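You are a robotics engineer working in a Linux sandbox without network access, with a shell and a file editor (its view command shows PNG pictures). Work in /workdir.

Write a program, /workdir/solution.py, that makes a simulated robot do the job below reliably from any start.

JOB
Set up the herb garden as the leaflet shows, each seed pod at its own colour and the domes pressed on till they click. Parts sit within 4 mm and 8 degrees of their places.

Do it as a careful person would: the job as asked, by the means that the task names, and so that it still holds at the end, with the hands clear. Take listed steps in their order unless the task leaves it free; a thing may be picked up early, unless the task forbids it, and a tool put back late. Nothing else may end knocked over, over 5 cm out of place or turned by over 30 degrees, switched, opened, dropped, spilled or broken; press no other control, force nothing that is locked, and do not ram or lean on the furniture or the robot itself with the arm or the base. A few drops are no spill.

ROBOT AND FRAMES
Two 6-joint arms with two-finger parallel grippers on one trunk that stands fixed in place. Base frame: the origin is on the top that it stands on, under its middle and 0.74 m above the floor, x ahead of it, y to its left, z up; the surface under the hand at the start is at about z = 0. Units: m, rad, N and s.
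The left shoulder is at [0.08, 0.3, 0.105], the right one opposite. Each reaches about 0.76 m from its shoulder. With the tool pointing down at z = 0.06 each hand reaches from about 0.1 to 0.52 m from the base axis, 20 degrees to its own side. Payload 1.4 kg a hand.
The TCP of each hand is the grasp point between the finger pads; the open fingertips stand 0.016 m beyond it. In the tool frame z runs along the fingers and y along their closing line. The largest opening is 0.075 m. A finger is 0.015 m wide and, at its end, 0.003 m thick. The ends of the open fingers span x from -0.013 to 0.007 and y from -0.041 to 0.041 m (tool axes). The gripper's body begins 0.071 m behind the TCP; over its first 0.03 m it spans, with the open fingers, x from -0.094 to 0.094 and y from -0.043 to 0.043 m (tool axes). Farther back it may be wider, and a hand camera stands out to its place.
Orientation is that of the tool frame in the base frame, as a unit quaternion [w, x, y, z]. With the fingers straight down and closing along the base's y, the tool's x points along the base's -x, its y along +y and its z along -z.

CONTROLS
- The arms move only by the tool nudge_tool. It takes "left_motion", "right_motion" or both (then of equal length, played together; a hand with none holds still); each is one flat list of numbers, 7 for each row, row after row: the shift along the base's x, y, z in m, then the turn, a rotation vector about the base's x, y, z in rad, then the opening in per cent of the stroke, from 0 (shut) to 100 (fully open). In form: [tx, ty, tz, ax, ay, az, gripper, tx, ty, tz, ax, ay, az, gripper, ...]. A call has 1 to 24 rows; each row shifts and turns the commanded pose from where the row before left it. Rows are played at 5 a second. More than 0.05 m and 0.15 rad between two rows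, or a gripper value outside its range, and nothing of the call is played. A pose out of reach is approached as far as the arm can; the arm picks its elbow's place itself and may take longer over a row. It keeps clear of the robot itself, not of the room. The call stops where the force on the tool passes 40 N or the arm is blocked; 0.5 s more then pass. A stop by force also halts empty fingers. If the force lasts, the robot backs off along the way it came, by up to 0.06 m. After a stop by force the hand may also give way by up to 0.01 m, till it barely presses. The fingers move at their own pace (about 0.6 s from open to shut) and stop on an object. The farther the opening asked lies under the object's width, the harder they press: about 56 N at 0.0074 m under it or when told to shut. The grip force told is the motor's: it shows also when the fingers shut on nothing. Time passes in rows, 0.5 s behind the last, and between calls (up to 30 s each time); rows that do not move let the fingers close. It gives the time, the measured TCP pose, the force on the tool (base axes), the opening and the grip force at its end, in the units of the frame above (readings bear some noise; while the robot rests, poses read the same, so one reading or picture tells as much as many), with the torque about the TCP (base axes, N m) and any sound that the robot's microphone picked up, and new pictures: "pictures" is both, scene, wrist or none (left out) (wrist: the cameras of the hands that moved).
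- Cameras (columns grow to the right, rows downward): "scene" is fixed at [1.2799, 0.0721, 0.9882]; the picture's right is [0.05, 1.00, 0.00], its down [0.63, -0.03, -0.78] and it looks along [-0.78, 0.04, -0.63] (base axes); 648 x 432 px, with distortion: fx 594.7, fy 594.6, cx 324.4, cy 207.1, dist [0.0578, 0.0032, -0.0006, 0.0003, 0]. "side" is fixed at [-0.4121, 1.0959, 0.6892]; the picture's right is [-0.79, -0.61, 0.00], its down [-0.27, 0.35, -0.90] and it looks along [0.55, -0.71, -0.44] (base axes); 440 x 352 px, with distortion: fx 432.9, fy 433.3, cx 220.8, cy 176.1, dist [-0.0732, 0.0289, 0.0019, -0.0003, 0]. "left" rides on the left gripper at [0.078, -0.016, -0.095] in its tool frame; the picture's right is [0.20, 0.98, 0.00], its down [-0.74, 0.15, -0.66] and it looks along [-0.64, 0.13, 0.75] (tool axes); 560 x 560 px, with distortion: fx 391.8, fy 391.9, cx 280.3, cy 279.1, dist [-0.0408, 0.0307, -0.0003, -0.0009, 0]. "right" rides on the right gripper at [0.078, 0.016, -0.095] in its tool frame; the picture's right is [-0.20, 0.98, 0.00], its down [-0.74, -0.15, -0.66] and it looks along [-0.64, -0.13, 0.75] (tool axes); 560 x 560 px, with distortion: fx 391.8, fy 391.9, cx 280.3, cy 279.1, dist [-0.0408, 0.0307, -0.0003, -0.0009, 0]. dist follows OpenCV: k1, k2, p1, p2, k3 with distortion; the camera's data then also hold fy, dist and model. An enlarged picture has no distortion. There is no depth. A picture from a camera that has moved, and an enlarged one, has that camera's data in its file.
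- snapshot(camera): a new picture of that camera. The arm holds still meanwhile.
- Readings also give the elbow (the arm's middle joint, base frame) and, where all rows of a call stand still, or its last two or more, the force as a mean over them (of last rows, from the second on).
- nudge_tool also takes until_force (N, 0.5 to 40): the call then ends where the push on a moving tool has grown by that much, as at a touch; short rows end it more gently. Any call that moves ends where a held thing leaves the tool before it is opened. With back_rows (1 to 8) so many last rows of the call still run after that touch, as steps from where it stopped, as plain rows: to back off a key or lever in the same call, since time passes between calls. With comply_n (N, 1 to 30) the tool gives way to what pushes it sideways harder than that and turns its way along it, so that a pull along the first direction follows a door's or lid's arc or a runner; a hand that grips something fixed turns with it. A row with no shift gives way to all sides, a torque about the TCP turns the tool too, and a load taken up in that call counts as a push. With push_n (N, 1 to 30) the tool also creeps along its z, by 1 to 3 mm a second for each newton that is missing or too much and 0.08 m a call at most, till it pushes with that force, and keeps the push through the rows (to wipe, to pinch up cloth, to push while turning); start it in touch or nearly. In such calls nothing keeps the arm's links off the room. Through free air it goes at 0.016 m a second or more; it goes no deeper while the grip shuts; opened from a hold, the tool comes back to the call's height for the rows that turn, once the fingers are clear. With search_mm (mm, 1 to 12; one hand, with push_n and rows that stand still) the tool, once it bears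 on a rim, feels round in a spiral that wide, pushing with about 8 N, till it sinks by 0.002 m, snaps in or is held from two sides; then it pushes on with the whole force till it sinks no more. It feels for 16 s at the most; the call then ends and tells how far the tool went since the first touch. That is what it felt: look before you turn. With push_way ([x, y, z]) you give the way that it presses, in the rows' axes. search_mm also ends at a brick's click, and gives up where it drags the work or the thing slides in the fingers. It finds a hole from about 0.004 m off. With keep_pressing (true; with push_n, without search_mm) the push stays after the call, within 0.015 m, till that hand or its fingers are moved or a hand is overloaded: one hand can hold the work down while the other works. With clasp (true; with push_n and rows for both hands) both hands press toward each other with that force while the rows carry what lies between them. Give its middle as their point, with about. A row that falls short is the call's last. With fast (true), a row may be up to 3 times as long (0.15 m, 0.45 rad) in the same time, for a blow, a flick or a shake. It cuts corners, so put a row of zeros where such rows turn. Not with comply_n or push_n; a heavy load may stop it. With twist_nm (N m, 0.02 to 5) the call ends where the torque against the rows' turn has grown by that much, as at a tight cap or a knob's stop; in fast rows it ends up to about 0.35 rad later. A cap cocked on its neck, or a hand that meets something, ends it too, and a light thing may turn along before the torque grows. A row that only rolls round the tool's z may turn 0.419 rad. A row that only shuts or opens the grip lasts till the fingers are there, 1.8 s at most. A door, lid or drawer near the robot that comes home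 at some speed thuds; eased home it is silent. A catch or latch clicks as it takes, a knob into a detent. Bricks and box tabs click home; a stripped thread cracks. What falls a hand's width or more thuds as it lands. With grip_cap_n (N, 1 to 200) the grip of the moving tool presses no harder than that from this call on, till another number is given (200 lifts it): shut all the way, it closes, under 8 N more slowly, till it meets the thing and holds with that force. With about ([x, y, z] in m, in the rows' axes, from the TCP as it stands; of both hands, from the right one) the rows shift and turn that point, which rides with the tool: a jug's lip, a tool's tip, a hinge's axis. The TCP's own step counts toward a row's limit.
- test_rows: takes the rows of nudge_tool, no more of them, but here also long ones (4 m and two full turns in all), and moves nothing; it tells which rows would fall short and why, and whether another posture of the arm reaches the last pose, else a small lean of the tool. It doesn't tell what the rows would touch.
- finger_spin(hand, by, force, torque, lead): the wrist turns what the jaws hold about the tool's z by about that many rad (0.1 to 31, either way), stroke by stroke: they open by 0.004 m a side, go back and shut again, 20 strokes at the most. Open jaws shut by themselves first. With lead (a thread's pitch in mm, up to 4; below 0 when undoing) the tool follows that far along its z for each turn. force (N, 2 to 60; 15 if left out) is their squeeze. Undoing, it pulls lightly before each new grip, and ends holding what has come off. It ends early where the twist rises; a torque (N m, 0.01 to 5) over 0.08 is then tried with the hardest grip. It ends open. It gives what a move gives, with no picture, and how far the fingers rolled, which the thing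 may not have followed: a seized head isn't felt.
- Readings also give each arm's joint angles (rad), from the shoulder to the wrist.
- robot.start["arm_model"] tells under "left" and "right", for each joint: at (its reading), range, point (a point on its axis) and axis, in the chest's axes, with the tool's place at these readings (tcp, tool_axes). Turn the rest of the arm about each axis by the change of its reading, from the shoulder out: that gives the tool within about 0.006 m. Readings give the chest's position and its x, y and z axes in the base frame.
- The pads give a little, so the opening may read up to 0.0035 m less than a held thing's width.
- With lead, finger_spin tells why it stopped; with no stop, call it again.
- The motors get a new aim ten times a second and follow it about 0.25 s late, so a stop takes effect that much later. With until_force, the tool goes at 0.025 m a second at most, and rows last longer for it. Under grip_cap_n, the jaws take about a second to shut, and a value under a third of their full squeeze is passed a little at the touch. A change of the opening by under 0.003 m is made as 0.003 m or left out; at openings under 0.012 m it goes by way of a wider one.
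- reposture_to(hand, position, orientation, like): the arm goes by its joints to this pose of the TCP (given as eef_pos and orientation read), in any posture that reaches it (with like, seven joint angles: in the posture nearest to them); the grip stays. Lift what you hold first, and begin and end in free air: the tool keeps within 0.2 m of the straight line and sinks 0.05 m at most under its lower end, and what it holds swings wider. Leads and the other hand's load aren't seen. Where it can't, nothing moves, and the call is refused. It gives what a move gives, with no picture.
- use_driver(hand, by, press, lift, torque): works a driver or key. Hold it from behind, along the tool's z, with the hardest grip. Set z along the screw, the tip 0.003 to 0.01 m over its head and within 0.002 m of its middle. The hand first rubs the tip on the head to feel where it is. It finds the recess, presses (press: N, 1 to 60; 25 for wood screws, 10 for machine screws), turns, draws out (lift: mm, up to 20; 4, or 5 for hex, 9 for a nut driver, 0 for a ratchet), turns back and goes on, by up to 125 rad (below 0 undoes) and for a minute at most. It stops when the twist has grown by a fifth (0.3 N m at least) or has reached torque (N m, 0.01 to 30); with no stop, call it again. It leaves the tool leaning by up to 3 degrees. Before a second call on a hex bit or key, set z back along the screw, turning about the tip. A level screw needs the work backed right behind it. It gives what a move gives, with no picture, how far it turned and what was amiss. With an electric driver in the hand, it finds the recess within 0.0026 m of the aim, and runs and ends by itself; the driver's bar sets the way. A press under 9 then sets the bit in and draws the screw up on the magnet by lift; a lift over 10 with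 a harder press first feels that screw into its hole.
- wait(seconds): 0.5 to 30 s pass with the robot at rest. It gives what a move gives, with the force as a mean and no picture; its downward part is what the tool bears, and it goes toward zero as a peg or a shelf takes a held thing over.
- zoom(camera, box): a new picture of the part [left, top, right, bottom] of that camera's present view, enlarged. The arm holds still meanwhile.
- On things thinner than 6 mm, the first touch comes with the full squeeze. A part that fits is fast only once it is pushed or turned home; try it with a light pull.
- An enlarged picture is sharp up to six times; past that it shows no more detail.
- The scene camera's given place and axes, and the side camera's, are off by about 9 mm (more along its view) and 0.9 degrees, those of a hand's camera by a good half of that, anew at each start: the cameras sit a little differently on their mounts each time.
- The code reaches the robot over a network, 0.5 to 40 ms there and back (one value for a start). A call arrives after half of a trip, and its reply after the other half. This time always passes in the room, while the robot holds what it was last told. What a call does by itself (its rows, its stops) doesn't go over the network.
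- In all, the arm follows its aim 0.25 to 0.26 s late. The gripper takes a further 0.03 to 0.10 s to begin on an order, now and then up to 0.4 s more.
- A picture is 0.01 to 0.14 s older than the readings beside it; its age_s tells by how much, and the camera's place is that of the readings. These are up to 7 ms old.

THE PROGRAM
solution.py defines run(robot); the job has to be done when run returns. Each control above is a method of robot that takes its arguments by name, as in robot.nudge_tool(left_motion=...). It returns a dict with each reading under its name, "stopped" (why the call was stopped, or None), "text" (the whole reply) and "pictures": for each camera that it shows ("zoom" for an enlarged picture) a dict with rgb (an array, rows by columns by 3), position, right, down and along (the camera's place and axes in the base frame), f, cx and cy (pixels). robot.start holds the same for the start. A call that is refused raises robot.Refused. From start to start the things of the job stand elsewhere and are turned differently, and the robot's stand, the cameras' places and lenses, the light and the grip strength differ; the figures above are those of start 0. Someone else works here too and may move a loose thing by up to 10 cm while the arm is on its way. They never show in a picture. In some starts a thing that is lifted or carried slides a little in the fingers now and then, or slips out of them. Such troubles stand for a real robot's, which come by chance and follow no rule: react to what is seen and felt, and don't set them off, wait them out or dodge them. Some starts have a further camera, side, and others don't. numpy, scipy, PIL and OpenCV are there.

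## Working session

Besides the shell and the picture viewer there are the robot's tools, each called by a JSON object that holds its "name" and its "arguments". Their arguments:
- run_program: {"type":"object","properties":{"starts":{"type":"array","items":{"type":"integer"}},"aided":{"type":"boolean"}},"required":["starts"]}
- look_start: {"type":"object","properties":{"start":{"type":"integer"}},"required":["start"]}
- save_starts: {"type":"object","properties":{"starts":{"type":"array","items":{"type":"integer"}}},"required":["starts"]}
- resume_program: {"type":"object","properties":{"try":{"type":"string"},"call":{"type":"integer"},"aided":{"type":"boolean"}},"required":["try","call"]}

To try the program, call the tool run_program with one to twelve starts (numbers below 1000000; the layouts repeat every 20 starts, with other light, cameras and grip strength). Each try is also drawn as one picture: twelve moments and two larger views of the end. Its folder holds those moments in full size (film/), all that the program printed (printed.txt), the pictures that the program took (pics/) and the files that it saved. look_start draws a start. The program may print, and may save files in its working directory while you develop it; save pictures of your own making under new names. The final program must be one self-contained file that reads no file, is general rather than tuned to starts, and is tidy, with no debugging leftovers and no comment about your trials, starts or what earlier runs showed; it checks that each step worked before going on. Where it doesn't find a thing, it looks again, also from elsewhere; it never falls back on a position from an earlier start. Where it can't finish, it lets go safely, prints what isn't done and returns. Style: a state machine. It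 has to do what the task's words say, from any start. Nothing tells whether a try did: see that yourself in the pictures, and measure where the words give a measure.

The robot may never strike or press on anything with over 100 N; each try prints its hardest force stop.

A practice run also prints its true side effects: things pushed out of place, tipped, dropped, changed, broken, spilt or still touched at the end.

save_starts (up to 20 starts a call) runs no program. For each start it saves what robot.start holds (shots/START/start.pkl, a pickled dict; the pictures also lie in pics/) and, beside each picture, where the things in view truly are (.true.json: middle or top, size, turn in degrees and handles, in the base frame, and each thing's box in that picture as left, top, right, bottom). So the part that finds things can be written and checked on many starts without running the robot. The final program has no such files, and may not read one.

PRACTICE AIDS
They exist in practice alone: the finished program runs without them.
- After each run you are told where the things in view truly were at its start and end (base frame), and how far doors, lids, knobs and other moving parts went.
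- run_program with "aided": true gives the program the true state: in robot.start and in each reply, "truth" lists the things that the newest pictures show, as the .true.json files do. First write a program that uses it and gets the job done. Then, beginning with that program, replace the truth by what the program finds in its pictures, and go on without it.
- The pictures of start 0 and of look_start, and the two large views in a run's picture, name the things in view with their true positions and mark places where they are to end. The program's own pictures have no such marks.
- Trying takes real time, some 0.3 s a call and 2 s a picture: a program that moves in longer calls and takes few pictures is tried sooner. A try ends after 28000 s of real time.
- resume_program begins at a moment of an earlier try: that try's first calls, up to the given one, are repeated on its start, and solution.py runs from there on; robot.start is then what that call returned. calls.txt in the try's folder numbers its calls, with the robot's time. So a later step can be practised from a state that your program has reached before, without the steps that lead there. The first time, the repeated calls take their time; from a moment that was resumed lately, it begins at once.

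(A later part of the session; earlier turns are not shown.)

View /workdir/pics/m1.png

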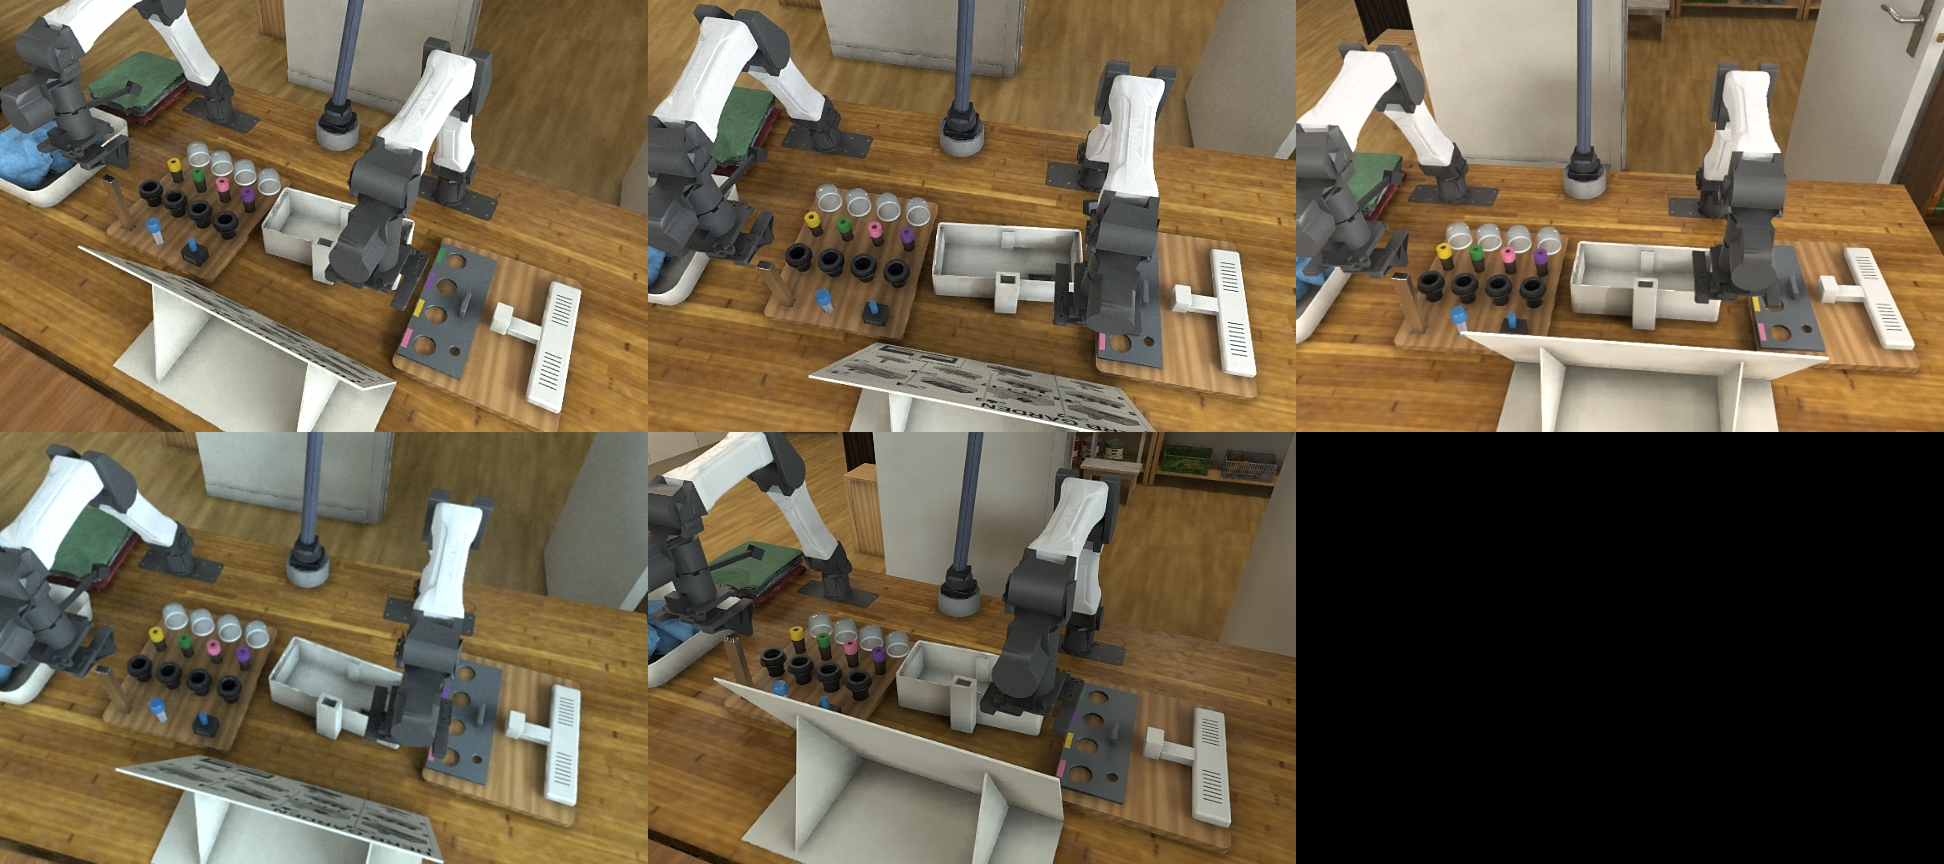

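View /workdir/pics/m2.png

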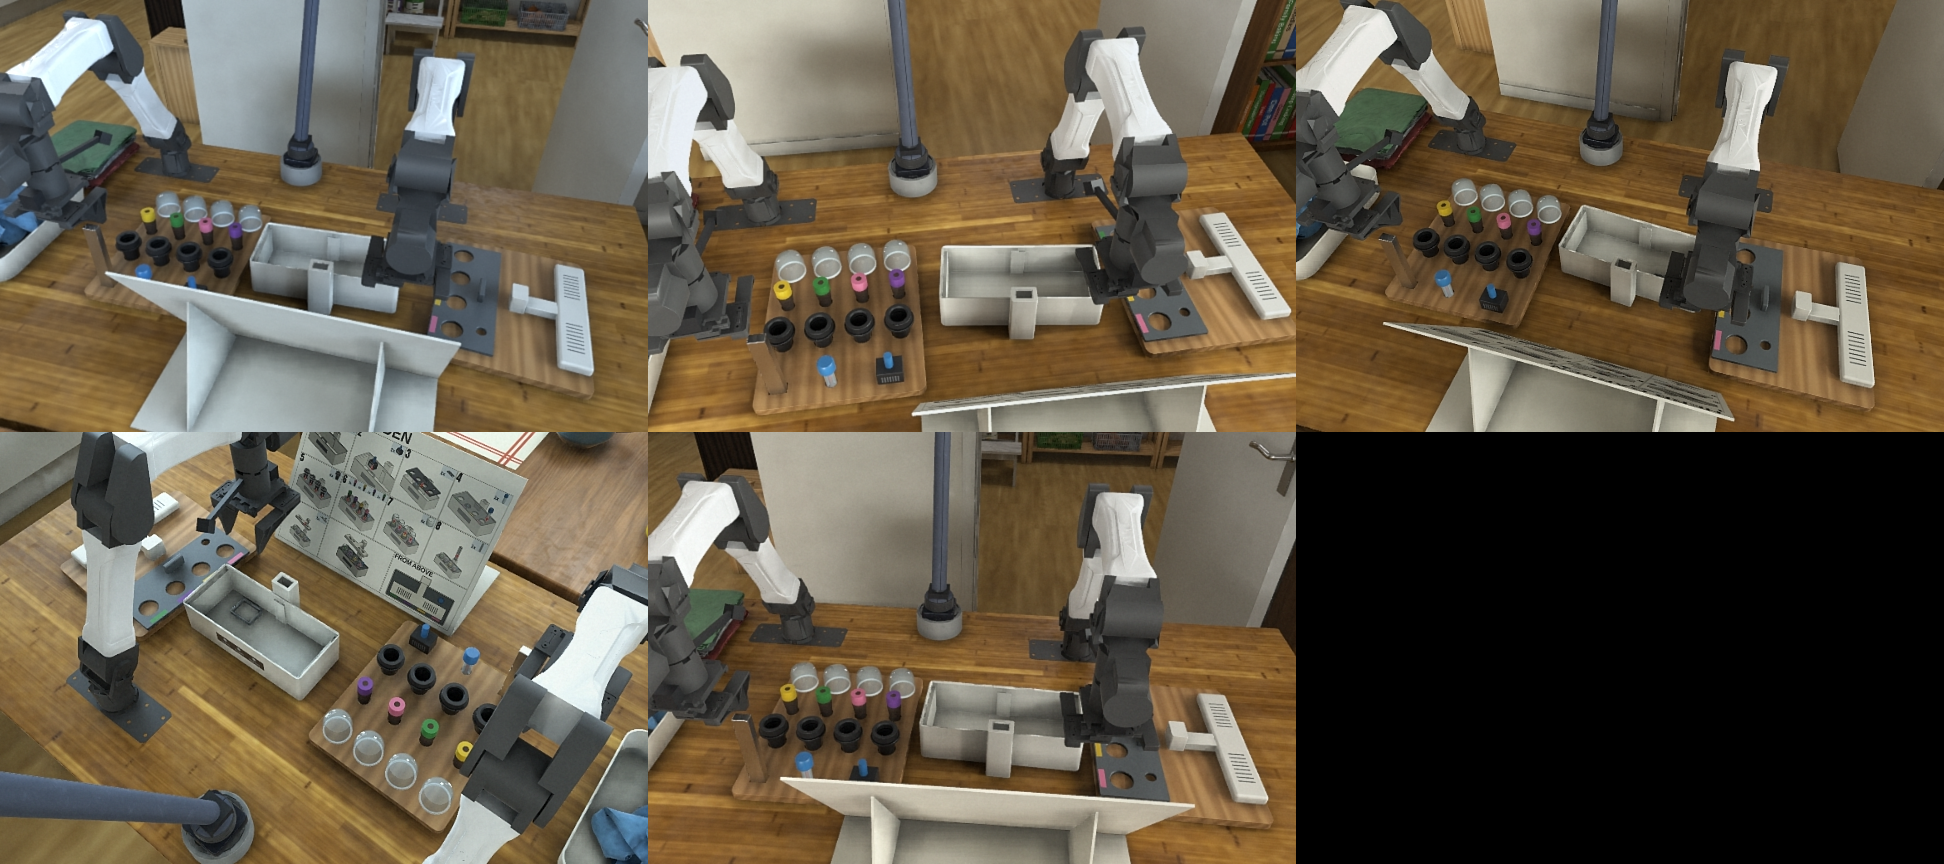

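```bash
cd /workdir; cat > solution.py <<'E'
import numpy as np
def run(robot):
    rows=[]
    for i in range(5): rows+=[-0.01,0.03,0.03,0,0,0,100]
    rr=[]
    for i in range(5): rr+=[-0.01,-0.03,0.03,0,0,0,100]
    r=robot.nudge_tool(left_motion=rows,right_motion=rr,pictures='both')
    print(r['text']); print(r.keys())
    for box in ([260,0,540,210],[270,0,410,105],[380,20,530,130],[265,60,405,165],[370,100,510,205],[170,120,350,270],[300,180,520,400]):
        r=robot.zoom(camera='scene',box=box)
    print(r['text']); print({k:v for k,v in r['pictures']['zoom'].items() if k!='rgb'}, r['pictures']['zoom']['rgb'].shape)
E
```

```text
(no output)
```

{"name": "run_program", "arguments": {"starts": [13]}}

```text
start 13: the program ran to its end; ended at 1 s after 8 calls; force stops 0; side effects: none; picture: runs/002_start13/film.png
truly, at the start (base frame, m): herb garden tank middle [0.314, 0.177, 0.053], turned -90.0 degrees; water pump middle [0.463, -0.06, 0.043], turned -90.0 degrees; growing deck middle [0.315, 0.395, 0.03], turned -5.0 degrees; water gauge middle [0.463, -0.15, 0.039], turned -90.0 degrees; net pot middle [0.385, -0.042, 0.033], turned -90.0 degrees; basil seed pod middle [0.309, -0.166, 0.036], turned -90.0 degrees; net pot middle [0.385, -0.104, 0.033], turned -90.0 degrees; thyme seed pod middle [0.309, -0.042, 0.036], turned -90.0 degrees; net pot middle [0.385, -0.166, 0.033], turned -90.0 degrees; dill seed pod middle [0.309, -0.228, 0.036], turned -90.0 degrees; net pot middle [0.385, -0.228, 0.033], turned -90.0 degrees; chive seed pod middle [0.309, -0.104, 0.036], turned -90.0 degrees; lamp post middle [0.463, -0.228, 0.077], turned -90.0 degrees; grow lamp middle [0.325, 0.529, 0.033], turned 175.0 degrees;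 pod dome middle [0.235, -0.042, 0.037], turned -90.0 degrees; pod dome middle [0.235, -0.104, 0.037], turned -90.0 degrees
truly, at the end (base frame, m): herb garden tank middle [0.314, 0.177, 0.053], turned -90.0 degrees; water pump middle [0.463, -0.06, 0.043], turned -90.0 degrees; growing deck middle [0.315, 0.395, 0.03], turned -5.0 degrees; water gauge middle [0.463, -0.15, 0.039], turned -90.0 degrees; net pot middle [0.385, -0.042, 0.033], turned -90.0 degrees; basil seed pod middle [0.309, -0.166, 0.036], turned -90.0 degrees; net pot middle [0.385, -0.104, 0.033], turned -90.0 degrees; thyme seed pod middle [0.309, -0.042, 0.036], turned -90.0 degrees; net pot middle [0.385, -0.166, 0.033], turned -90.0 degrees; dill seed pod middle [0.309, -0.228, 0.036], turned -90.0 degrees; net pot middle [0.385, -0.228, 0.033], turned -90.0 degrees; chive seed pod middle [0.309, -0.104, 0.036], turned -90.0 degrees; lamp post middle [0.463, -0.228, 0.077], turned -90.0 degrees; grow lamp middle [0.325, 0.529, 0.033], turned 175.0 degrees; pod dome middle [0.235, -0.042, 0.037], turned -90.0 degrees; pod dome middle [0.235, -0.104, 0.037], turned -90.0 degrees
time: 0.9
left_eef_pos: [0.3883, 0.3236, 0.1441]
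left_orientation: [-0.02, -0.005, 1.0, -0.005]
left_wrist_force: [-5.3, -1.8, -5.0]
left_wrist_torque: [0.0, -0.09, 0.1]
left_width: 0.075
left_grip_force: 0.1
left_joint angles: [-0.068, 0.443, 0.0, 1.211, 1.525, 1.562, -0.058]
left_elbow: [0.1928, 0.309, 0.3431]
right_eef_pos: [0.3898, -0.3184, 0.1428]
right_orientation: [-0.024, 0.004, 1.0, 0.005]
right_wrist_force: [-4.8, 1.2, -3.8]
right_wrist_torque: [-0.03, -0.13, -0.06]
right_width: 0.075
right_grip_force: 0.1
right_joint angles: [-0.054, 0.456, 0.0, 1.201, 1.532, 1.562, -0.045]
right_elbow: [0.196, -0.3068, 0.342]
right hand out of reach, approached as far as the arm can: row 1 (row 1: joint 4 at its end (1 is at the shoulder); short by 0.009 m and 0.0 rad)
left joints allow a turn about the tool's z of: [2.094, -2.094]
right joints allow a turn about the tool's z of: [2.094, -2.094]
chest position: [-0.0, 0.0, 0.1051]
chest axes: [[1.0, 0.0, 0.0], [0.0, 1.0, 0.0], [0.0, 0.0, 1.0]]
dict_keys(['stopped', 'text', 'time', 'left_eef_pos', 'left_orientation', 'left_wrist_force', 'left_wrist_torque', 'left_width', 'left_grip_force', 'left_joint angles', 'left_elbow', 'right_eef_pos', 'right_orientation', 'right_wrist_force', 'right_wrist_torque', 'right_width', 'right_grip_force', 'right_joint angles', 'right_elbow', 'right hand out of reach, approached as far as the arm can', "left joints allow a turn about the tool's z of", "right joints allow a turn about the tool's z of", 'chest position', 'chest axes', 'pictures'])
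1.99 times; it has an f, cx and cy of its own
{'position': array([-0.1089, -0.2846,  0.9104]), 'right': array([ 0.6179, -0.7863,  0.    ]), 'down': array([-0.6521, -0.5125, -0.5587]), 'along': array([ 0.4393,  0.3452, -0.8294]), 'f': 1185.2, 'cx': 154.6, 'cy': 53.9, 'age_s': 0.096} (436, 648, 3)
```

```bash
cd /workdir; ls runs/002_start13 runs/002_start13/*/; cat runs/002_start13/calls.txt | cut -c1-200; python3 -c "
from PIL import Image
import glob
fs=sorted(glob.glob('runs/002_start13/pics/*zoom*.png'))
W=Image.new('RGB',(648*2,490*2))
for i,f in enumerate(fs[1:5]): W.paste(Image.open(f),(648*(i%2),490*(i//2)))
W.save('pics/a.png')
"
```

```text
runs/002_start13:
calls.txt
film
film.png
pics
printed.txt
solution.py

runs/002_start13/film/:
00_0s.png
01_0s.png
02_0s.png
03_1s.png
04_1s.png
05_1s.png
06_1s.png
07_1s.png
08_1s.png
09_1s.png
10_1s.png
11_1s.png

runs/002_start13/pics/:
000_left.json
000_left.png
000_right.json
000_right.png
000_scene.json
000_scene.png
000_side.json
000_side.png
001_left.json
001_left.png
001_right.json
001_right.png
001_scene.json
001_scene.png
002_zoom.json
002_zoom.png
003_zoom.json
003_zoom.png
004_zoom.json
004_zoom.png
005_zoom.json
005_zoom.png
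006_zoom.json
006_zoom.png
007_zoom.json
007_zoom.png
008_zoom.json
008_zoom.png
1 0.9 s nudge_tool
2 0.9 s zoom
3 1.0 s zoom
4 1.0 s zoom
5 1.1 s zoom
6 1.1 s zoom
7 1.1 s zoom
8 1.2 s zoom
```

View /workdir/pics/a.png

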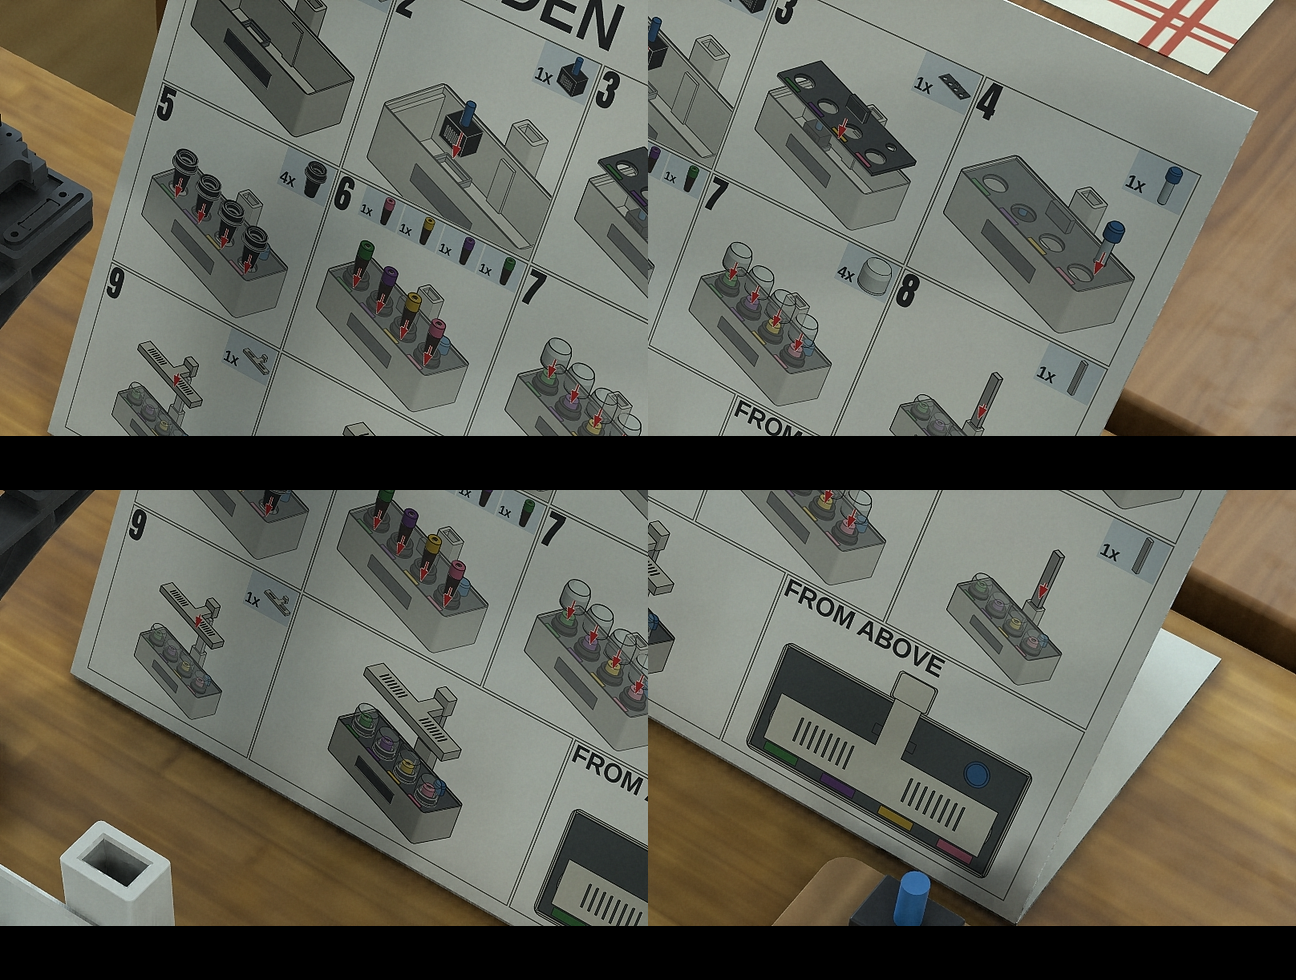

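```bash
cd /workdir; python3 -c "
from PIL import Image
import glob
fs=sorted(glob.glob('runs/002_start13/pics/*zoom*.png'))
W=Image.new('RGB',(648*2,436*2))
for i,f in enumerate([fs[0],fs[5],fs[6],'runs/002_start13/pics/001_scene.png']): W.paste(Image.open(f),(648*(i%2),436*(i//2)))
W.save('pics/a.png')
"
```

```text
(no output)
```

View /workdir/pics/a.png

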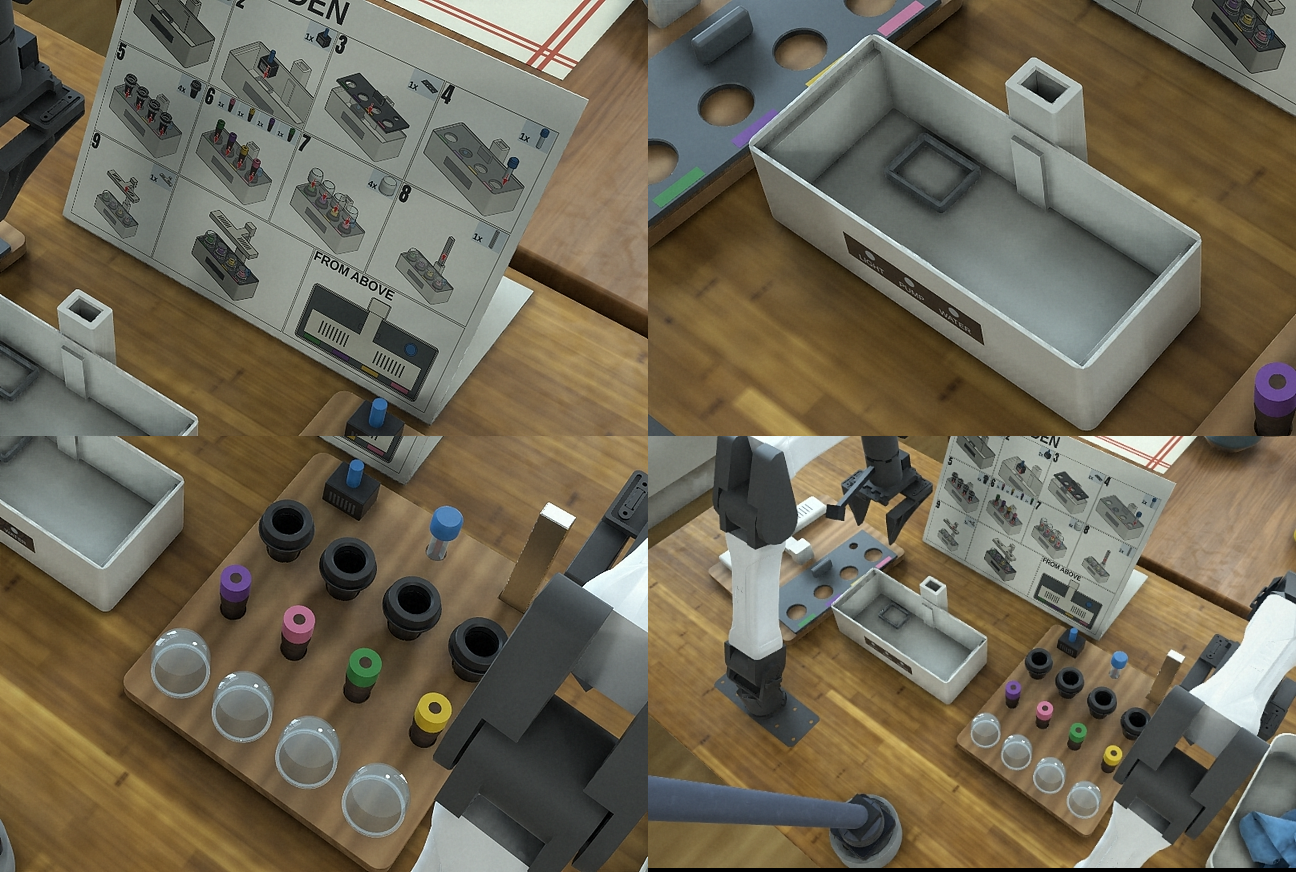

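```bash
cd /workdir; mkdir -p dev; cat > dev/k0.py <<'E'
import pickle,numpy as np
from scipy.spatial.transform import Rotation as Ro
np.set_printoptions(precision=4,suppress=True,linewidth=150)
for s in (0,5,11):
  st=pickle.load(open(f'shots/{s}/start.pkl','rb'))
  for h in('left','right'):
    m=st['arm_model'][h]
    at=np.array(m['at']);P=np.array(m['point']);A=np.array(m['axis'])
    q=np.array([0,0,0,np.pi/2,np.pi/2,np.pi/2,0])
    T=np.eye(4);out=[]
    for i in range(7):
        if i==2: continue
        a=A[i]/np.linalg.norm(A[i])
        out.append((T[:3,:3]@P[i]+T[:3,3],T[:3,:3]@a))
        M=np.eye(4);M[:3,:3]=Ro.from_rotvec(a*(q[i]-at[i])).as_matrix();M[:3,3]=P[i]-M[:3,:3]@P[i]
        T=T@M
    print(s,h)
    if s==0:
        for o in out: print('  ',*o)
    print('  tcp',T[:3,:3]@m['tcp']+T[:3,3], (T[:3,:3]@np.array(m['tool_axes']).T).T.ravel())
    p=st['pictures'][h]; R=Ro.from_quat(st[h+'_orientation'],scalar_first=True).as_matrix()
    print('  cam',R.T@(p['position']-st[h+'_eef_pos']),R.T@p['right'],R.T@p['along'],p['f'],p['cx'],p['cy'],p['dist'],p['rgb'].shape)
for s in range(20):
  st=pickle.load(open(f'shots/{s}/start.pkl','rb'))
  p=st['pictures']['left'];q=st['pictures']['scene'];h='left'; R=Ro.from_quat(st[h+'_orientation'],scalar_first=True).as_matrix()
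  print(s,R.T@(p['position']-st[h+'_eef_pos']),R.T@p['along'],p['f'],p['model'],p['rgb'].shape,q['f'],q['model'],q['rgb'].shape,st['pictures']['side']['position'])
E
python3 dev/k0.py; python3 -c "import cv2,scipy,numpy;print(cv2.__version__,scipy.__version__,numpy.__version__)"; pip list 2>/dev/null | head -40
```

```text
0 left
   [ 0.06    0.3    -0.0409] [ 0.  0. -1.]
   [ 0.08  0.3  -0.  ] [-0.  1.  0.]
   [0.08   0.3    0.2641] [-0.  1.  0.]
   [0.325 0.3   0.324] [-0.  1.  0.]
   [0.3644 0.3    0.2501] [ 1.     -0.      0.0001]
   [0.325  0.2999 0.2147] [-0.0001  0.0001  1.    ]
  tcp [0.281  0.3    0.0837] [-1.     -0.     -0.0001 -0.      1.     -0.0001  0.0001 -0.0001 -1.    ]
  cam [ 0.0782 -0.0166 -0.0953] [0.2044 0.9788 0.0012] [-0.643   0.1334  0.7542] 391.8 280.3 279.1 [-0.0408  0.0307 -0.0003 -0.0009  0.    ] (560, 560, 3)
0 right
   [ 0.06   -0.3    -0.0409] [0. 0. 1.]
   [ 0.08   -0.2999  0.    ] [0. 1. 0.]
   [ 0.0799 -0.3     0.264 ] [ 0.  1. -0.]
   [ 0.325  -0.2999  0.3241] [ 0.  1. -0.]
   [ 0.3645 -0.3     0.25  ] [-1.  0. -0.]
   [ 0.3249 -0.3001  0.2147] [ 0.0001 -0.0001 -1.    ]
  tcp [ 0.281  -0.3     0.0837] [-1.     -0.     -0.     -0.      1.     -0.0001  0.0001 -0.0001 -1.    ]
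  cam [ 0.0772  0.0154 -0.0952] [-0.2012  0.9796 -0.0002] [-0.6427 -0.132   0.7546] 391.8 280.3 279.1 [-0.0408  0.0307 -0.0003 -0.0009  0.    ] (560, 560, 3)
5 left
  tcp [0.281  0.3    0.0837] [-1.     -0.0001  0.0001 -0.0001  1.      0.     -0.0001  0.0001 -1.    ]
  cam [ 0.0784 -0.0158 -0.0951] [0.2017 0.9794 0.0005] [-0.6436  0.1322  0.754 ] 391.8 280.3 279.1 [-0.0408  0.0307 -0.0003 -0.0009  0.    ] (560, 560, 3)
5 right
  tcp [ 0.281  -0.3     0.0837] [-1.     -0.     -0.     -0.      1.      0.      0.      0.0001 -1.    ]
  cam [ 0.0781  0.0151 -0.0952] [-0.2036  0.9791 -0.0008] [-0.6419 -0.133   0.7552] 391.8 280.3 279.1 [-0.0408  0.0307 -0.0003 -0.0009  0.    ] (560, 560, 3)
11 left
  tcp [0.281  0.3001 0.0838] [-1.     -0.0001 -0.0001 -0.0001  1.      0.0001  0.0001  0.0001 -1.    ]
  cam [ 0.0773 -0.0159 -0.0951] [0.2031 0.9791 0.0001] [-0.6423  0.1331  0.7547] 391.8 280.3 279.1 [-0.0408  0.0307 -0.0003 -0.0009  0.    ] (560, 560, 3)
11 right
  tcp [ 0.2809 -0.3     0.0837] [-1.     -0.     -0.     -0.0001  1.      0.     -0.     -0.0001 -1.    ]
  cam [ 0.0773  0.0172 -0.095 ] [-0.2041  0.9789  0.0016] [-0.6424 -0.1351  0.7544] 391.8 280.3 279.1 [-0.0408  0.0307 -0.0003 -0.0009  0.    ] (560, 560, 3)
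0 [ 0.0782 -0.0166 -0.0953] [-0.643   0.1334  0.7542] 391.8 radial (560, 560, 3) 594.7 radial (432, 648, 3) [-0.4121  1.0959  0.6892]
1 [ 0.0771 -0.0159 -0.0954] [-0.6424  0.1326  0.7547] 391.8 radial (560, 560, 3) 530.5 radial (432, 648, 3) [-0.1556 -0.0773  1.3761]
2 [ 0.0786 -0.0162 -0.0951] [-0.6412  0.1317  0.7559] 391.8 radial (560, 560, 3) 537.7 radial (432, 648, 3) [-0.008   1.0313  0.3629]
3 [ 0.0784 -0.0162 -0.0953] [-0.6445  0.1341  0.7527] 391.8 radial (560, 560, 3) 530.5 radial (432, 648, 3) [-0.0713 -1.0498  0.3972]
4 [ 0.0775 -0.0159 -0.0946] [-0.644   0.1323  0.7535] 391.8 radial (560, 560, 3) 505.4 radial (432, 648, 3) [0.9426 0.7023 0.5678]
5 [ 0.0784 -0.0158 -0.0951] [-0.6436  0.1322  0.754 ] 391.8 radial (560, 560, 3) 535.8 radial (432, 648, 3) [-0.4685 -1.7618  0.8888]
6 [ 0.0784 -0.0164 -0.095 ] [-0.6435  0.1332  0.7538] 391.8 radial (560, 560, 3) 545.8 radial (432, 648, 3) [0.0394 0.9698 0.4774]
7 [ 0.0773 -0.016  -0.0954] [-0.6427  0.1334  0.7545] 391.8 radial (560, 560, 3) 546.5 radial (432, 648, 3) [-0.1232  1.3412  0.4204]
8 [ 0.0777 -0.0166 -0.0956] [-0.6429  0.1329  0.7543] 391.8 radial (560, 560, 3) 536.8 radial (432, 648, 3) [ 0.0698 -0.712   0.429 ]
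9 [ 0.0779 -0.0156 -0.0953] [-0.6435  0.132   0.754 ] 391.8 radial (560, 560, 3) 526.8 radial (432, 648, 3) [-0.3218 -0.4307  0.5714]
10 [ 0.0782 -0.0159 -0.0953] [-0.6413  0.1353  0.7553] 391.8 radial (560, 560, 3) 531.2 radial (432, 648, 3) [-0.7034  1.6572  1.4193]
11 [ 0.0773 -0.0159 -0.0951] [-0.6423  0.1331  0.7547] 391.8 radial (560, 560, 3) 594.7 radial (432, 648, 3) [-0.102  -1.0357  0.4099]
12 [ 0.0786 -0.0158 -0.0954] [-0.6428  0.1324  0.7545] 391.8 radial (560, 560, 3) 538.7 radial (432, 648, 3) [-0.3433 -0.4364  0.4947]
13 [ 0.0772 -0.0162 -0.0954] [-0.6406  0.1345  0.756 ] 391.8 radial (560, 560, 3) 594.7 radial (432, 648, 3) [-0.2948 -1.3174  0.7386]
14 [ 0.0773 -0.0157 -0.0952] [-0.6451  0.1318  0.7527] 391.8 radial (560, 560, 3) 565.1 radial (432, 648, 3) [0.0584 0.9705 0.4273]
15 [ 0.0786 -0.016  -0.0951] [-0.6444  0.1336  0.753 ] 391.8 radial (560, 560, 3) 533.0 radial (432, 648, 3) [-0.4991 -0.7092  0.7024]
16 [ 0.0783 -0.0165 -0.0952] [-0.6419  0.1333  0.7551] 391.8 radial (560, 560, 3) 541.1 radial (432, 648, 3) [0.0705 0.0868 1.0859]
17 [ 0.0776 -0.0156 -0.0952] [-0.6417  0.1327  0.7553] 391.8 radial (560, 560, 3) 535.9 radial (432, 648, 3) [ 0.0586 -0.7244  0.3434]
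18 [ 0.0776 -0.0159 -0.0952] [-0.643   0.1349  0.7538] 391.8 radial (560, 560, 3) 594.7 radial (432, 648, 3) [-0.3024  0.7751  0.5339]
19 [ 0.0777 -0.0167 -0.0953] [-0.6429  0.1326  0.7544] 391.8 radial (560, 560, 3) 541.8 radial (432, 648, 3) [-0.1517 -0.3425  0.8411]
4.12.0 1.16.1 2.3.5
```

```bash
cd /workdir; cat > dev/kin.py <<'E'
import numpy as np
from scipy.spatial.transform import Rotation as Ro
SIDE={'left':1.0,'right':-1.0}
L1=0.264; L2=np.hypot(0.245,0.06); A2=np.arctan2(0.06,0.245); L3=0.074; TZ=0.1663; TX=0.044
QLO=np.array([-2.583,-1.536,0.035,-1.536,0.035,-2.059]); QHI=np.array([3.019,2.059,3.054,1.536,3.107,2.059])
def rx(a): c,s=np.cos(a),np.sin(a); return np.array([[1,0,0],[0,c,-s],[0,s,c]])
def ry(a): c,s=np.cos(a),np.sin(a); return np.array([[c,0,s],[0,1,0],[-s,0,c]])
def rz(a): c,s=np.cos(a),np.sin(a); return np.array([[c,-s,0],[s,c,0],[0,0,1]])
DOWN=np.diag([-1.0,1,-1])
def pose(R=np.eye(3),p=(0,0,0)):
    T=np.eye(4);T[:3,:3]=R;T[:3,3]=p;return T
def inv(T): return pose(T[:3,:3].T,-T[:3,:3].T@T[:3,3])
def fk(hand,q,full=False):
    s=SIDE[hand]
    B=rz(-s*q[0]); o=np.array([0.06,0.3*s,0.105])
    S=o+B@[0.02,0,0]
    E=S+B@ry(q[1])@[0,0,L1]
    W=E+B@ry(q[1]+q[2]-np.pi/2)@[0.245,0,0.06]
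    R4=B@ry(q[1]+q[2]+q[3]-np.pi)
    P=W+R4@[0,0,-L3]
    R=R4@rx(s*(q[4]-np.pi/2))@rz(s*q[5])@DOWN
    T=pose(R,P+R@[TX,0,TZ])
    return (T,S,E,W,P) if full else T
def ik(hand,T):
    s=SIDE[hand]; R=T[:3,:3]
    P=T[:3,3]-R@[TX,0,TZ]-[0.06,0.3*s,0.105]
    az=np.arctan2(P[1],P[0]); M=rz(-az)@R@DOWN
    lean=np.arcsin(-M[1,2]); pitch=np.arctan2(M[0,2],M[2,2]); roll=np.arctan2(M[1,0],M[1,1])
    u=np.hypot(P[0],P[1])-0.02+L3*np.sin(pitch); v=P[2]+L3*np.cos(pitch)
    d=np.hypot(u,v)
    if d>=L1+L2 or d<0.05: return None
    q1=np.arctan2(u,v)-np.arccos((L1*L1+d*d-L2*L2)/(2*L1*d))
    q2=np.pi-np.arccos((L1*L1+L2*L2-d*d)/(2*L1*L2))+A2
    return np.array([-s*az,q1,q2,pitch+np.pi-q1-q2,np.pi/2+s*lean,s*roll])
def tool_rot(az,tilt): return rz(az)@ry(-tilt)@DOWN
def margin(hand,T):
    q=ik(hand,T)
    if q is None: return -1
    return min((q-QLO).min(),(QHI-q).min(),(q[2]-A2-0.25))
E
cat > dev/k1.py <<'E'
import sys;sys.path.insert(0,'dev')
from kin import *
import pickle
np.set_printoptions(precision=4,suppress=True,linewidth=150)
st=pickle.load(open(f'shots/4/start.pkl','rb'))
for h in SIDE:
    q=np.delete(st[h+'_joint angles'],2); T=fk(h,q); print(T[:3,3],st[h+'_eef_pos'],Ro.from_matrix(T[:3,:3]).as_quat(scalar_first=True),st[h+'_orientation'],ik(h,T)-q)
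q=np.array([.3,.5,1.2,.8,1.2,.7])
for h in SIDE: print(ik(h,fk(h,q))-q)
print('z range by r and tilt (radial)')
for t in(0,10,15,20,25,30,35,40,45,60):
    o=[]
    for r in(.2,.25,.3,.35,.4,.45,.5,.55,.6,.65):
        zs=[z for z in np.arange(0,.45,.005) if margin('right',pose(tool_rot(0,np.radians(t)),[.06+r,-.3,z]))>0.04]
        o.append(f'{r}:{min(zs):.2f}-{max(zs):.3f}' if zs else f'{r}:--')
    print(t,' '.join(o))
E
python3 dev/k1.py
```

```text
[0.3931 0.2954 0.1244] [0.3931, 0.2953, 0.1241] [-0.0157 -0.0006  0.9999 -0.0032] [-0.017, -0.001, 1.0, -0.003] [ 0. -0.  0.  0.  0.  0.]
[ 0.3993 -0.296   0.1266] [0.3993, -0.2959, 0.1266] [-0.0107  0.0025  0.9999  0.0033] [-0.011, 0.003, 1.0, 0.003] [-0. -0.  0.  0.  0. -0.]
[-0.  0.  0. -0.  0. -0.]
[-0.  0.  0. -0.  0. -0.]
z range by r and tilt (radial)
0 0.2:0.00-0.165 0.25:0.00-0.165 0.3:0.00-0.155 0.35:0.00-0.135 0.4:0.00-0.100 0.45:0.00-0.040 0.5:-- 0.55:-- 0.6:-- 0.65:--
10 0.2:0.00-0.200 0.25:0.00-0.205 0.3:0.00-0.205 0.35:0.00-0.190 0.4:0.00-0.165 0.45:0.00-0.120 0.5:0.00-0.030 0.55:-- 0.6:-- 0.65:--
15 0.2:0.00-0.220 0.25:0.00-0.225 0.3:0.00-0.225 0.35:0.00-0.215 0.4:0.00-0.195 0.45:0.00-0.155 0.5:0.00-0.080 0.55:-- 0.6:-- 0.65:--
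20 0.2:0.00-0.235 0.25:0.00-0.250 0.3:0.00-0.250 0.35:0.00-0.240 0.4:0.00-0.220 0.45:0.00-0.190 0.5:0.00-0.125 0.55:0.00-0.010 0.6:-- 0.65:--
25 0.2:0.00-0.255 0.25:0.00-0.270 0.3:0.00-0.275 0.35:0.00-0.265 0.4:0.00-0.250 0.45:0.00-0.220 0.5:0.00-0.160 0.55:0.00-0.070 0.6:-- 0.65:--
30 0.2:0.00-0.280 0.25:0.00-0.295 0.3:0.00-0.295 0.35:0.00-0.290 0.4:0.00-0.275 0.45:0.00-0.245 0.5:0.00-0.195 0.55:0.00-0.120 0.6:-- 0.65:--
35 0.2:0.00-0.300 0.25:0.00-0.315 0.3:0.00-0.320 0.35:0.00-0.315 0.4:0.00-0.300 0.45:0.00-0.270 0.5:0.00-0.225 0.55:0.00-0.160 0.6:0.00-0.060 0.65:--
40 0.2:0.00-0.325 0.25:0.00-0.340 0.3:0.00-0.345 0.35:0.00-0.340 0.4:0.00-0.330 0.45:0.00-0.295 0.5:0.00-0.255 0.55:0.00-0.195 0.6:0.00-0.115 0.65:--
45 0.2:0.00-0.350 0.25:0.00-0.365 0.3:0.00-0.370 0.35:0.00-0.365 0.4:0.00-0.350 0.45:0.00-0.320 0.5:0.00-0.280 0.55:0.00-0.230 0.6:0.00-0.160 0.65:0.00-0.040
60 0.2:0.04-0.425 0.25:0.04-0.440 0.3:0.00-0.445 0.35:0.00-0.435 0.4:0.00-0.415 0.45:0.00-0.395 0.5:0.00-0.360 0.55:0.00-0.320 0.6:0.00-0.270 0.65:0.00-0.195
```

```bash
cd /workdir; cat > dev/mot0.py <<'E'
import pickle
np.set_printoptions(precision=4,suppress=True,linewidth=170)
class Rig:
    def __init__(s,robot):
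        s.r=robot; s.last=robot.start; s.cmd={h:s.read(h) for h in SIDE}; s.grip={h:100. for h in SIDE}; s.log=[]
    def read(s,h): return fk(h,np.delete(s.last[h+'_joint angles'],2))
    def rows(s,h,path,grip):
        out=[];T=s.cmd[h]
        for U in path:
            out+=[*(U[:3,3]-T[:3,3]),*Ro.from_matrix(U[:3,:3]@T[:3,:3].T).as_rotvec(),grip]; T=U
        return [float(x) for x in out]
    def jpath(s,h,T,step=0.03,turn=0.1):
        q0,q1=ik(h,s.cmd[h]),ik(h,T)
        for n in range(1,200):
            P=[fk(h,q0+(q1-q0)*k/n) for k in range(n+1)]
            if all(np.linalg.norm(a[:3,3]-b[:3,3])<step and Ro.from_matrix(a[:3,:3].T@b[:3,:3]).magnitude()<turn for a,b in zip(P,P[1:])): return P[1:]
    def lpath(s,h,T,step=0.02,turn=0.1):
        A=s.cmd[h]; w=Ro.from_matrix(T[:3,:3]@A[:3,:3].T).as_rotvec(); d=T[:3,3]-A[:3,3]
        n=max(1,int(np.ceil(max(np.linalg.norm(d)/step,np.linalg.norm(w)/turn))))
        return [pose(Ro.from_rotvec(w*k/n).as_matrix()@A[:3,:3],A[:3,3]+d*k/n) for k in range(1,n+1)]
    def play(s,h,path,grip=None,quiet=False,**kw):
        if grip is not None: s.grip[h]=grip
        for i in range(0,len(path),24):
            part=path[i:i+24]
            s.last=s.r.nudge_tool(**{h+'_motion':s.rows(h,part,s.grip[h])},**kw); s.cmd[h]=part[-1]
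            extra=[l for l in s.last['text'].split('\n') if not l.startswith(('left_','right_','time','chest')) and 'joints allow' not in l]
            if extra or s.last['stopped']: print('   !!',s.last['stopped'],extra)
        if not quiet: s.show(h)
    def show(s,h):
        T=s.read(h);C=s.cmd[h]; qc=ik(h,C)
        print(f"t={s.last['time']:.1f}",h,'at',T[:3,3],'err mm',((T-C)[:3,3]*1e3).round(1),'deg',np.degrees(Ro.from_matrix(T[:3,:3]@C[:3,:3].T).as_rotvec()).round(2),'dq',None if qc is None else np.degrees(np.delete(s.last[h+'_joint angles'],2)-qc).round(2),'F',s.last[h+'_wrist_force'],'w',s.last[h+'_width'])
    def goto(s,h,p,tilt,daz=0,**kw):
        az=np.arctan2(p[1]-0.3*SIDE[h],p[0]-0.06)+np.radians(daz)
        T=pose(tool_rot(az,np.radians(tilt)),p)
        assert margin(h,T)>0.02,(h,p,tilt,margin(h,T))
        s.play(h,s.jpath(h,T),**kw)
    def snap(s,cam,tag='',box=None):
        r=s.r.snapshot(camera=cam) if box is None else s.r.zoom(camera=cam,box=box)
        s.last=r if 'left_eef_pos' in r else s.last
        p=dict(list(r['pictures'].values())[0]); p.update(cam=cam,tag=tag,box=box,q={h:np.delete(s.last[h+'_joint angles'],2) for h in SIDE},w={h:s.last[h+'_width'] for h in SIDE},truth=r.get('truth'))
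        s.log.append(p); return p
    def save(s): pickle.dump(s.log,open('log.pkl','wb'))
E
cat > dev/e1.py <<'E'
def run(robot):
    g=Rig(robot)
    for h in SIDE:
        g.play(h,[g.cmd[h]]*2)
        g.goto(h,[0.36,0.3*SIDE[h],0.2],15)
        g.play(h,[g.cmd[h]]*2)
        g.play(h,[g.cmd[h]]*2)
    h='right'
    for d in([.001,0,0],)*6+([0,.001,0],)*6+([0,0,.001],)*6+([0,0,-.002],)*6+([0,-.002,0],)*6:
        T=g.cmd[h].copy();T[:3,3]+=d; g.play(h,[T])
    g.goto('left',[0.26,0.45,0.22],20); g.snap('left')
    r=robot.snapshot(camera='left'); print(r.keys()); print(r['text'])
    g.goto('left',[0.22,0.36,0.22],20); g.snap('left')
    g.goto('left',[0.22,0.21,0.22],20); g.snap('left')
    g.goto('left',[0.22,0.21,0.22],20,grip=0); g.snap('left')
    g.goto('right',[0.2,-0.22,0.22],20); g.snap('right')
    g.goto('right',[0.3,-0.2,0.22],20); g.snap('right')
    g.goto('right',[0.25,-0.05,0.22],20); g.snap('right')
    g.snap('scene')
    g.save()
E
cat dev/kin.py dev/mot0.py dev/e1.py > solution.py
```

```text
(no output)
```

{"name": "run_program", "arguments": {"starts": [11], "aided": true}}

```text
start 11: the program ran to its end; ended at 42 s after 54 calls; force stops 0; side effects: none; picture: runs/003_start11/film.png
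truly, at the start (base frame, m): herb garden tank middle [0.347, 0.162, 0.053], turned -97.0 degrees; water pump middle [0.463, -0.06, 0.043], turned -90.0 degrees; growing deck middle [0.327, 0.394, 0.03], turned 2.0 degrees; water gauge middle [0.463, -0.15, 0.039], turned -90.0 degrees; net pot middle [0.385, -0.042, 0.033], turned -90.0 degrees; basil seed pod middle [0.309, -0.166, 0.036], turned -90.0 degrees; net pot middle [0.385, -0.104, 0.033], turned -90.0 degrees; thyme seed pod middle [0.309, -0.042, 0.036], turned -90.0 degrees; net pot middle [0.385, -0.166, 0.033], turned -90.0 degrees; dill seed pod middle [0.309, -0.228, 0.036], turned -90.0 degrees; net pot middle [0.385, -0.228, 0.033], turned -90.0 degrees; chive seed pod middle [0.309, -0.104, 0.036], turned -90.0 degrees; lamp post middle [0.463, -0.228, 0.077], turned -90.0 degrees; grow lamp middle [0.323, 0.528, 0.033], turned -178.0 degrees; pod dome middle [0.235, -0.042, 0.037], turned -90.0 degrees; pod dome middle [0.235, -0.104, 0.037], turned -90.0 degrees
truly, at the end (base frame, m): herb garden tank middle [0.347, 0.162, 0.053], turned -97.0 degrees; water pump middle [0.463, -0.06, 0.043], turned -90.0 degrees; growing deck middle [0.327, 0.394, 0.03], turned 2.0 degrees; water gauge middle [0.463, -0.15, 0.039], turned -90.0 degrees; net pot middle [0.385, -0.042, 0.033], turned -90.0 degrees; basil seed pod middle [0.309, -0.166, 0.036], turned -90.0 degrees; net pot middle [0.385, -0.104, 0.033], turned -90.0 degrees; thyme seed pod middle [0.309, -0.042, 0.036], turned -90.0 degrees; net pot middle [0.385, -0.166, 0.033], turned -90.0 degrees; dill seed pod middle [0.309, -0.228, 0.036], turned -90.0 degrees; net pot middle [0.385, -0.228, 0.033], turned -90.0 degrees; chive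 seed pod middle [0.309, -0.104, 0.036], turned -90.0 degrees; lamp post middle [0.463, -0.228, 0.077], turned -90.0 degrees; grow lamp middle [0.323, 0.528, 0.033], turned -178.0 degrees; pod dome middle [0.235, -0.042, 0.037], turned -90.0 degrees; pod dome middle [0.235, -0.104, 0.037], turned -90.0 degrees
 0.8  1.3] deg [0.34 0.42 0.17] dq [-0.04  0.32 -0.69  0.78 -0.39 -0.11] F [2.9, 0.1, 2.4] w 0.0749
t=24.5 right at [ 0.3659 -0.2931  0.1979] err mm [-0.1  0.9  1.9] deg [0.35 0.25 0.17] dq [-0.04  0.34 -0.86  0.75 -0.39 -0.11] F [2.8, 0.2, 3.6] w 0.0749
t=25.2 right at [ 0.3661 -0.2935  0.1957] err mm [0.1 0.5 1.7] deg [0.23 0.36 0.14] dq [-0.04  0.47 -0.96  0.84 -0.28 -0.11] F [6.8, 0.1, 5.7] w 0.0749
t=25.9 right at [ 0.3661 -0.2941  0.1957] err mm [0.1 1.9 1.7] deg [0.33 0.36 0.06] dq [ 0.17  0.48 -0.97  0.84 -0.3   0.19] F [2.8, 0.3, 2.8] w 0.0749
t=26.6 right at [ 0.3661 -0.2947  0.1942] err mm [0.1 3.3 0.2] deg [ 0.33  0.59 -0.06] dq [ 0.43  0.6  -0.74  0.73 -0.2   0.55] F [-0.9, 2.1, -2.1] w 0.0749
t=27.4 right at [ 0.3662 -0.2965  0.1947] err mm [0.2 3.5 0.7] deg [ 0.24  0.41 -0.01] dq [ 0.52  0.49 -0.75  0.67 -0.1   0.57] F [1.1, 0.6, 1.9] w 0.0749
t=28.1 right at [ 0.3662 -0.299   0.1947] err mm [0.2 3.  0.7] deg [ 0.14  0.41 -0.03] dq [ 0.49  0.49 -0.74  0.67 -0.01  0.53] F [2.6, 0.4, 2.5] w 0.0749
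t=28.8 right at [ 0.366  -0.3007  0.1945] err mm [-0.   3.3  0.5] deg [ 0.07  0.47 -0.03] dq [ 0.58  0.48 -0.68  0.67  0.09  0.61] F [3.7, 0.7, 2.0] w 0.0749
t=29.6 right at [ 0.3658 -0.3038  0.1934] err mm [-0.2  2.2 -0.6] deg [-0.03  0.7  -0.16] dq [ 0.44  0.59 -0.56  0.67  0.19  0.57] F [-0.1, 1.2, -0.3] w 0.0749
t=31.5 left at [0.2616 0.4509 0.2211] err mm [1.6 0.9 1.1] deg [ 0.38 -0.32  0.08] dq [ 0.14  0.03 -0.21 -0.3   0.18  0.17] F [4.5, 1.6, 4.5] w 0.0749
dict_keys(['stopped', 'text', 'taken', 'truth', 'pictures'])
taken
t=32.9 left at [0.2226 0.3632 0.2215] err mm [2.6 3.2 1.5] deg [ 0.07 -0.62  0.51] dq [-0.87  0.3  -0.42 -0.49 -0.27 -0.29] F [1.7, 1.0, 4.1] w 0.0749
t=35.2 left at [0.2162 0.2118 0.2174] err mm [-3.8  1.8 -2.6] deg [ 0.15  0.6  -0.1 ] dq [-0.08 -0.55  0.86  0.29 -0.22 -0.11] F [-1.7, 4.8, -5.5] w 0.0749
t=36.3 left at [0.217  0.2104 0.2176] err mm [-3.   0.4 -2.4] deg [ 0.17  0.72 -0.22] dq [ 0.15 -0.15  0.57  0.29 -0.22  0.  ] F [-0.6, 1.9, -3.8] w 0.0
t=38.4 right at [ 0.2031 -0.2169  0.223 ] err mm [3.1 3.1 3. ] deg [ 0.69 -0.37  0.27] dq [-0.07  0.54 -0.89 -0.32 -0.5  -0.17] F [3.2, -1.2, 4.1] w 0.0749
t=39.8 right at [ 0.2957 -0.1991  0.2183] err mm [-4.3  0.9 -1.7] deg [-0.23  0.55  0.04] dq [ 0.58 -0.32  0.59  0.34  0.18  0.52] F [-4.3, -0.2, -3.0] w 0.0749
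t=41.5 right at [ 0.2473 -0.0517  0.2193] err mm [-2.7 -1.7 -0.7] deg [-0.16  0.31 -0.01] dq [ 0.12 -0.41  0.55  0.17 -0.1   0.17] F [-1.8, -3.2, -4.6] w 0.0749
```

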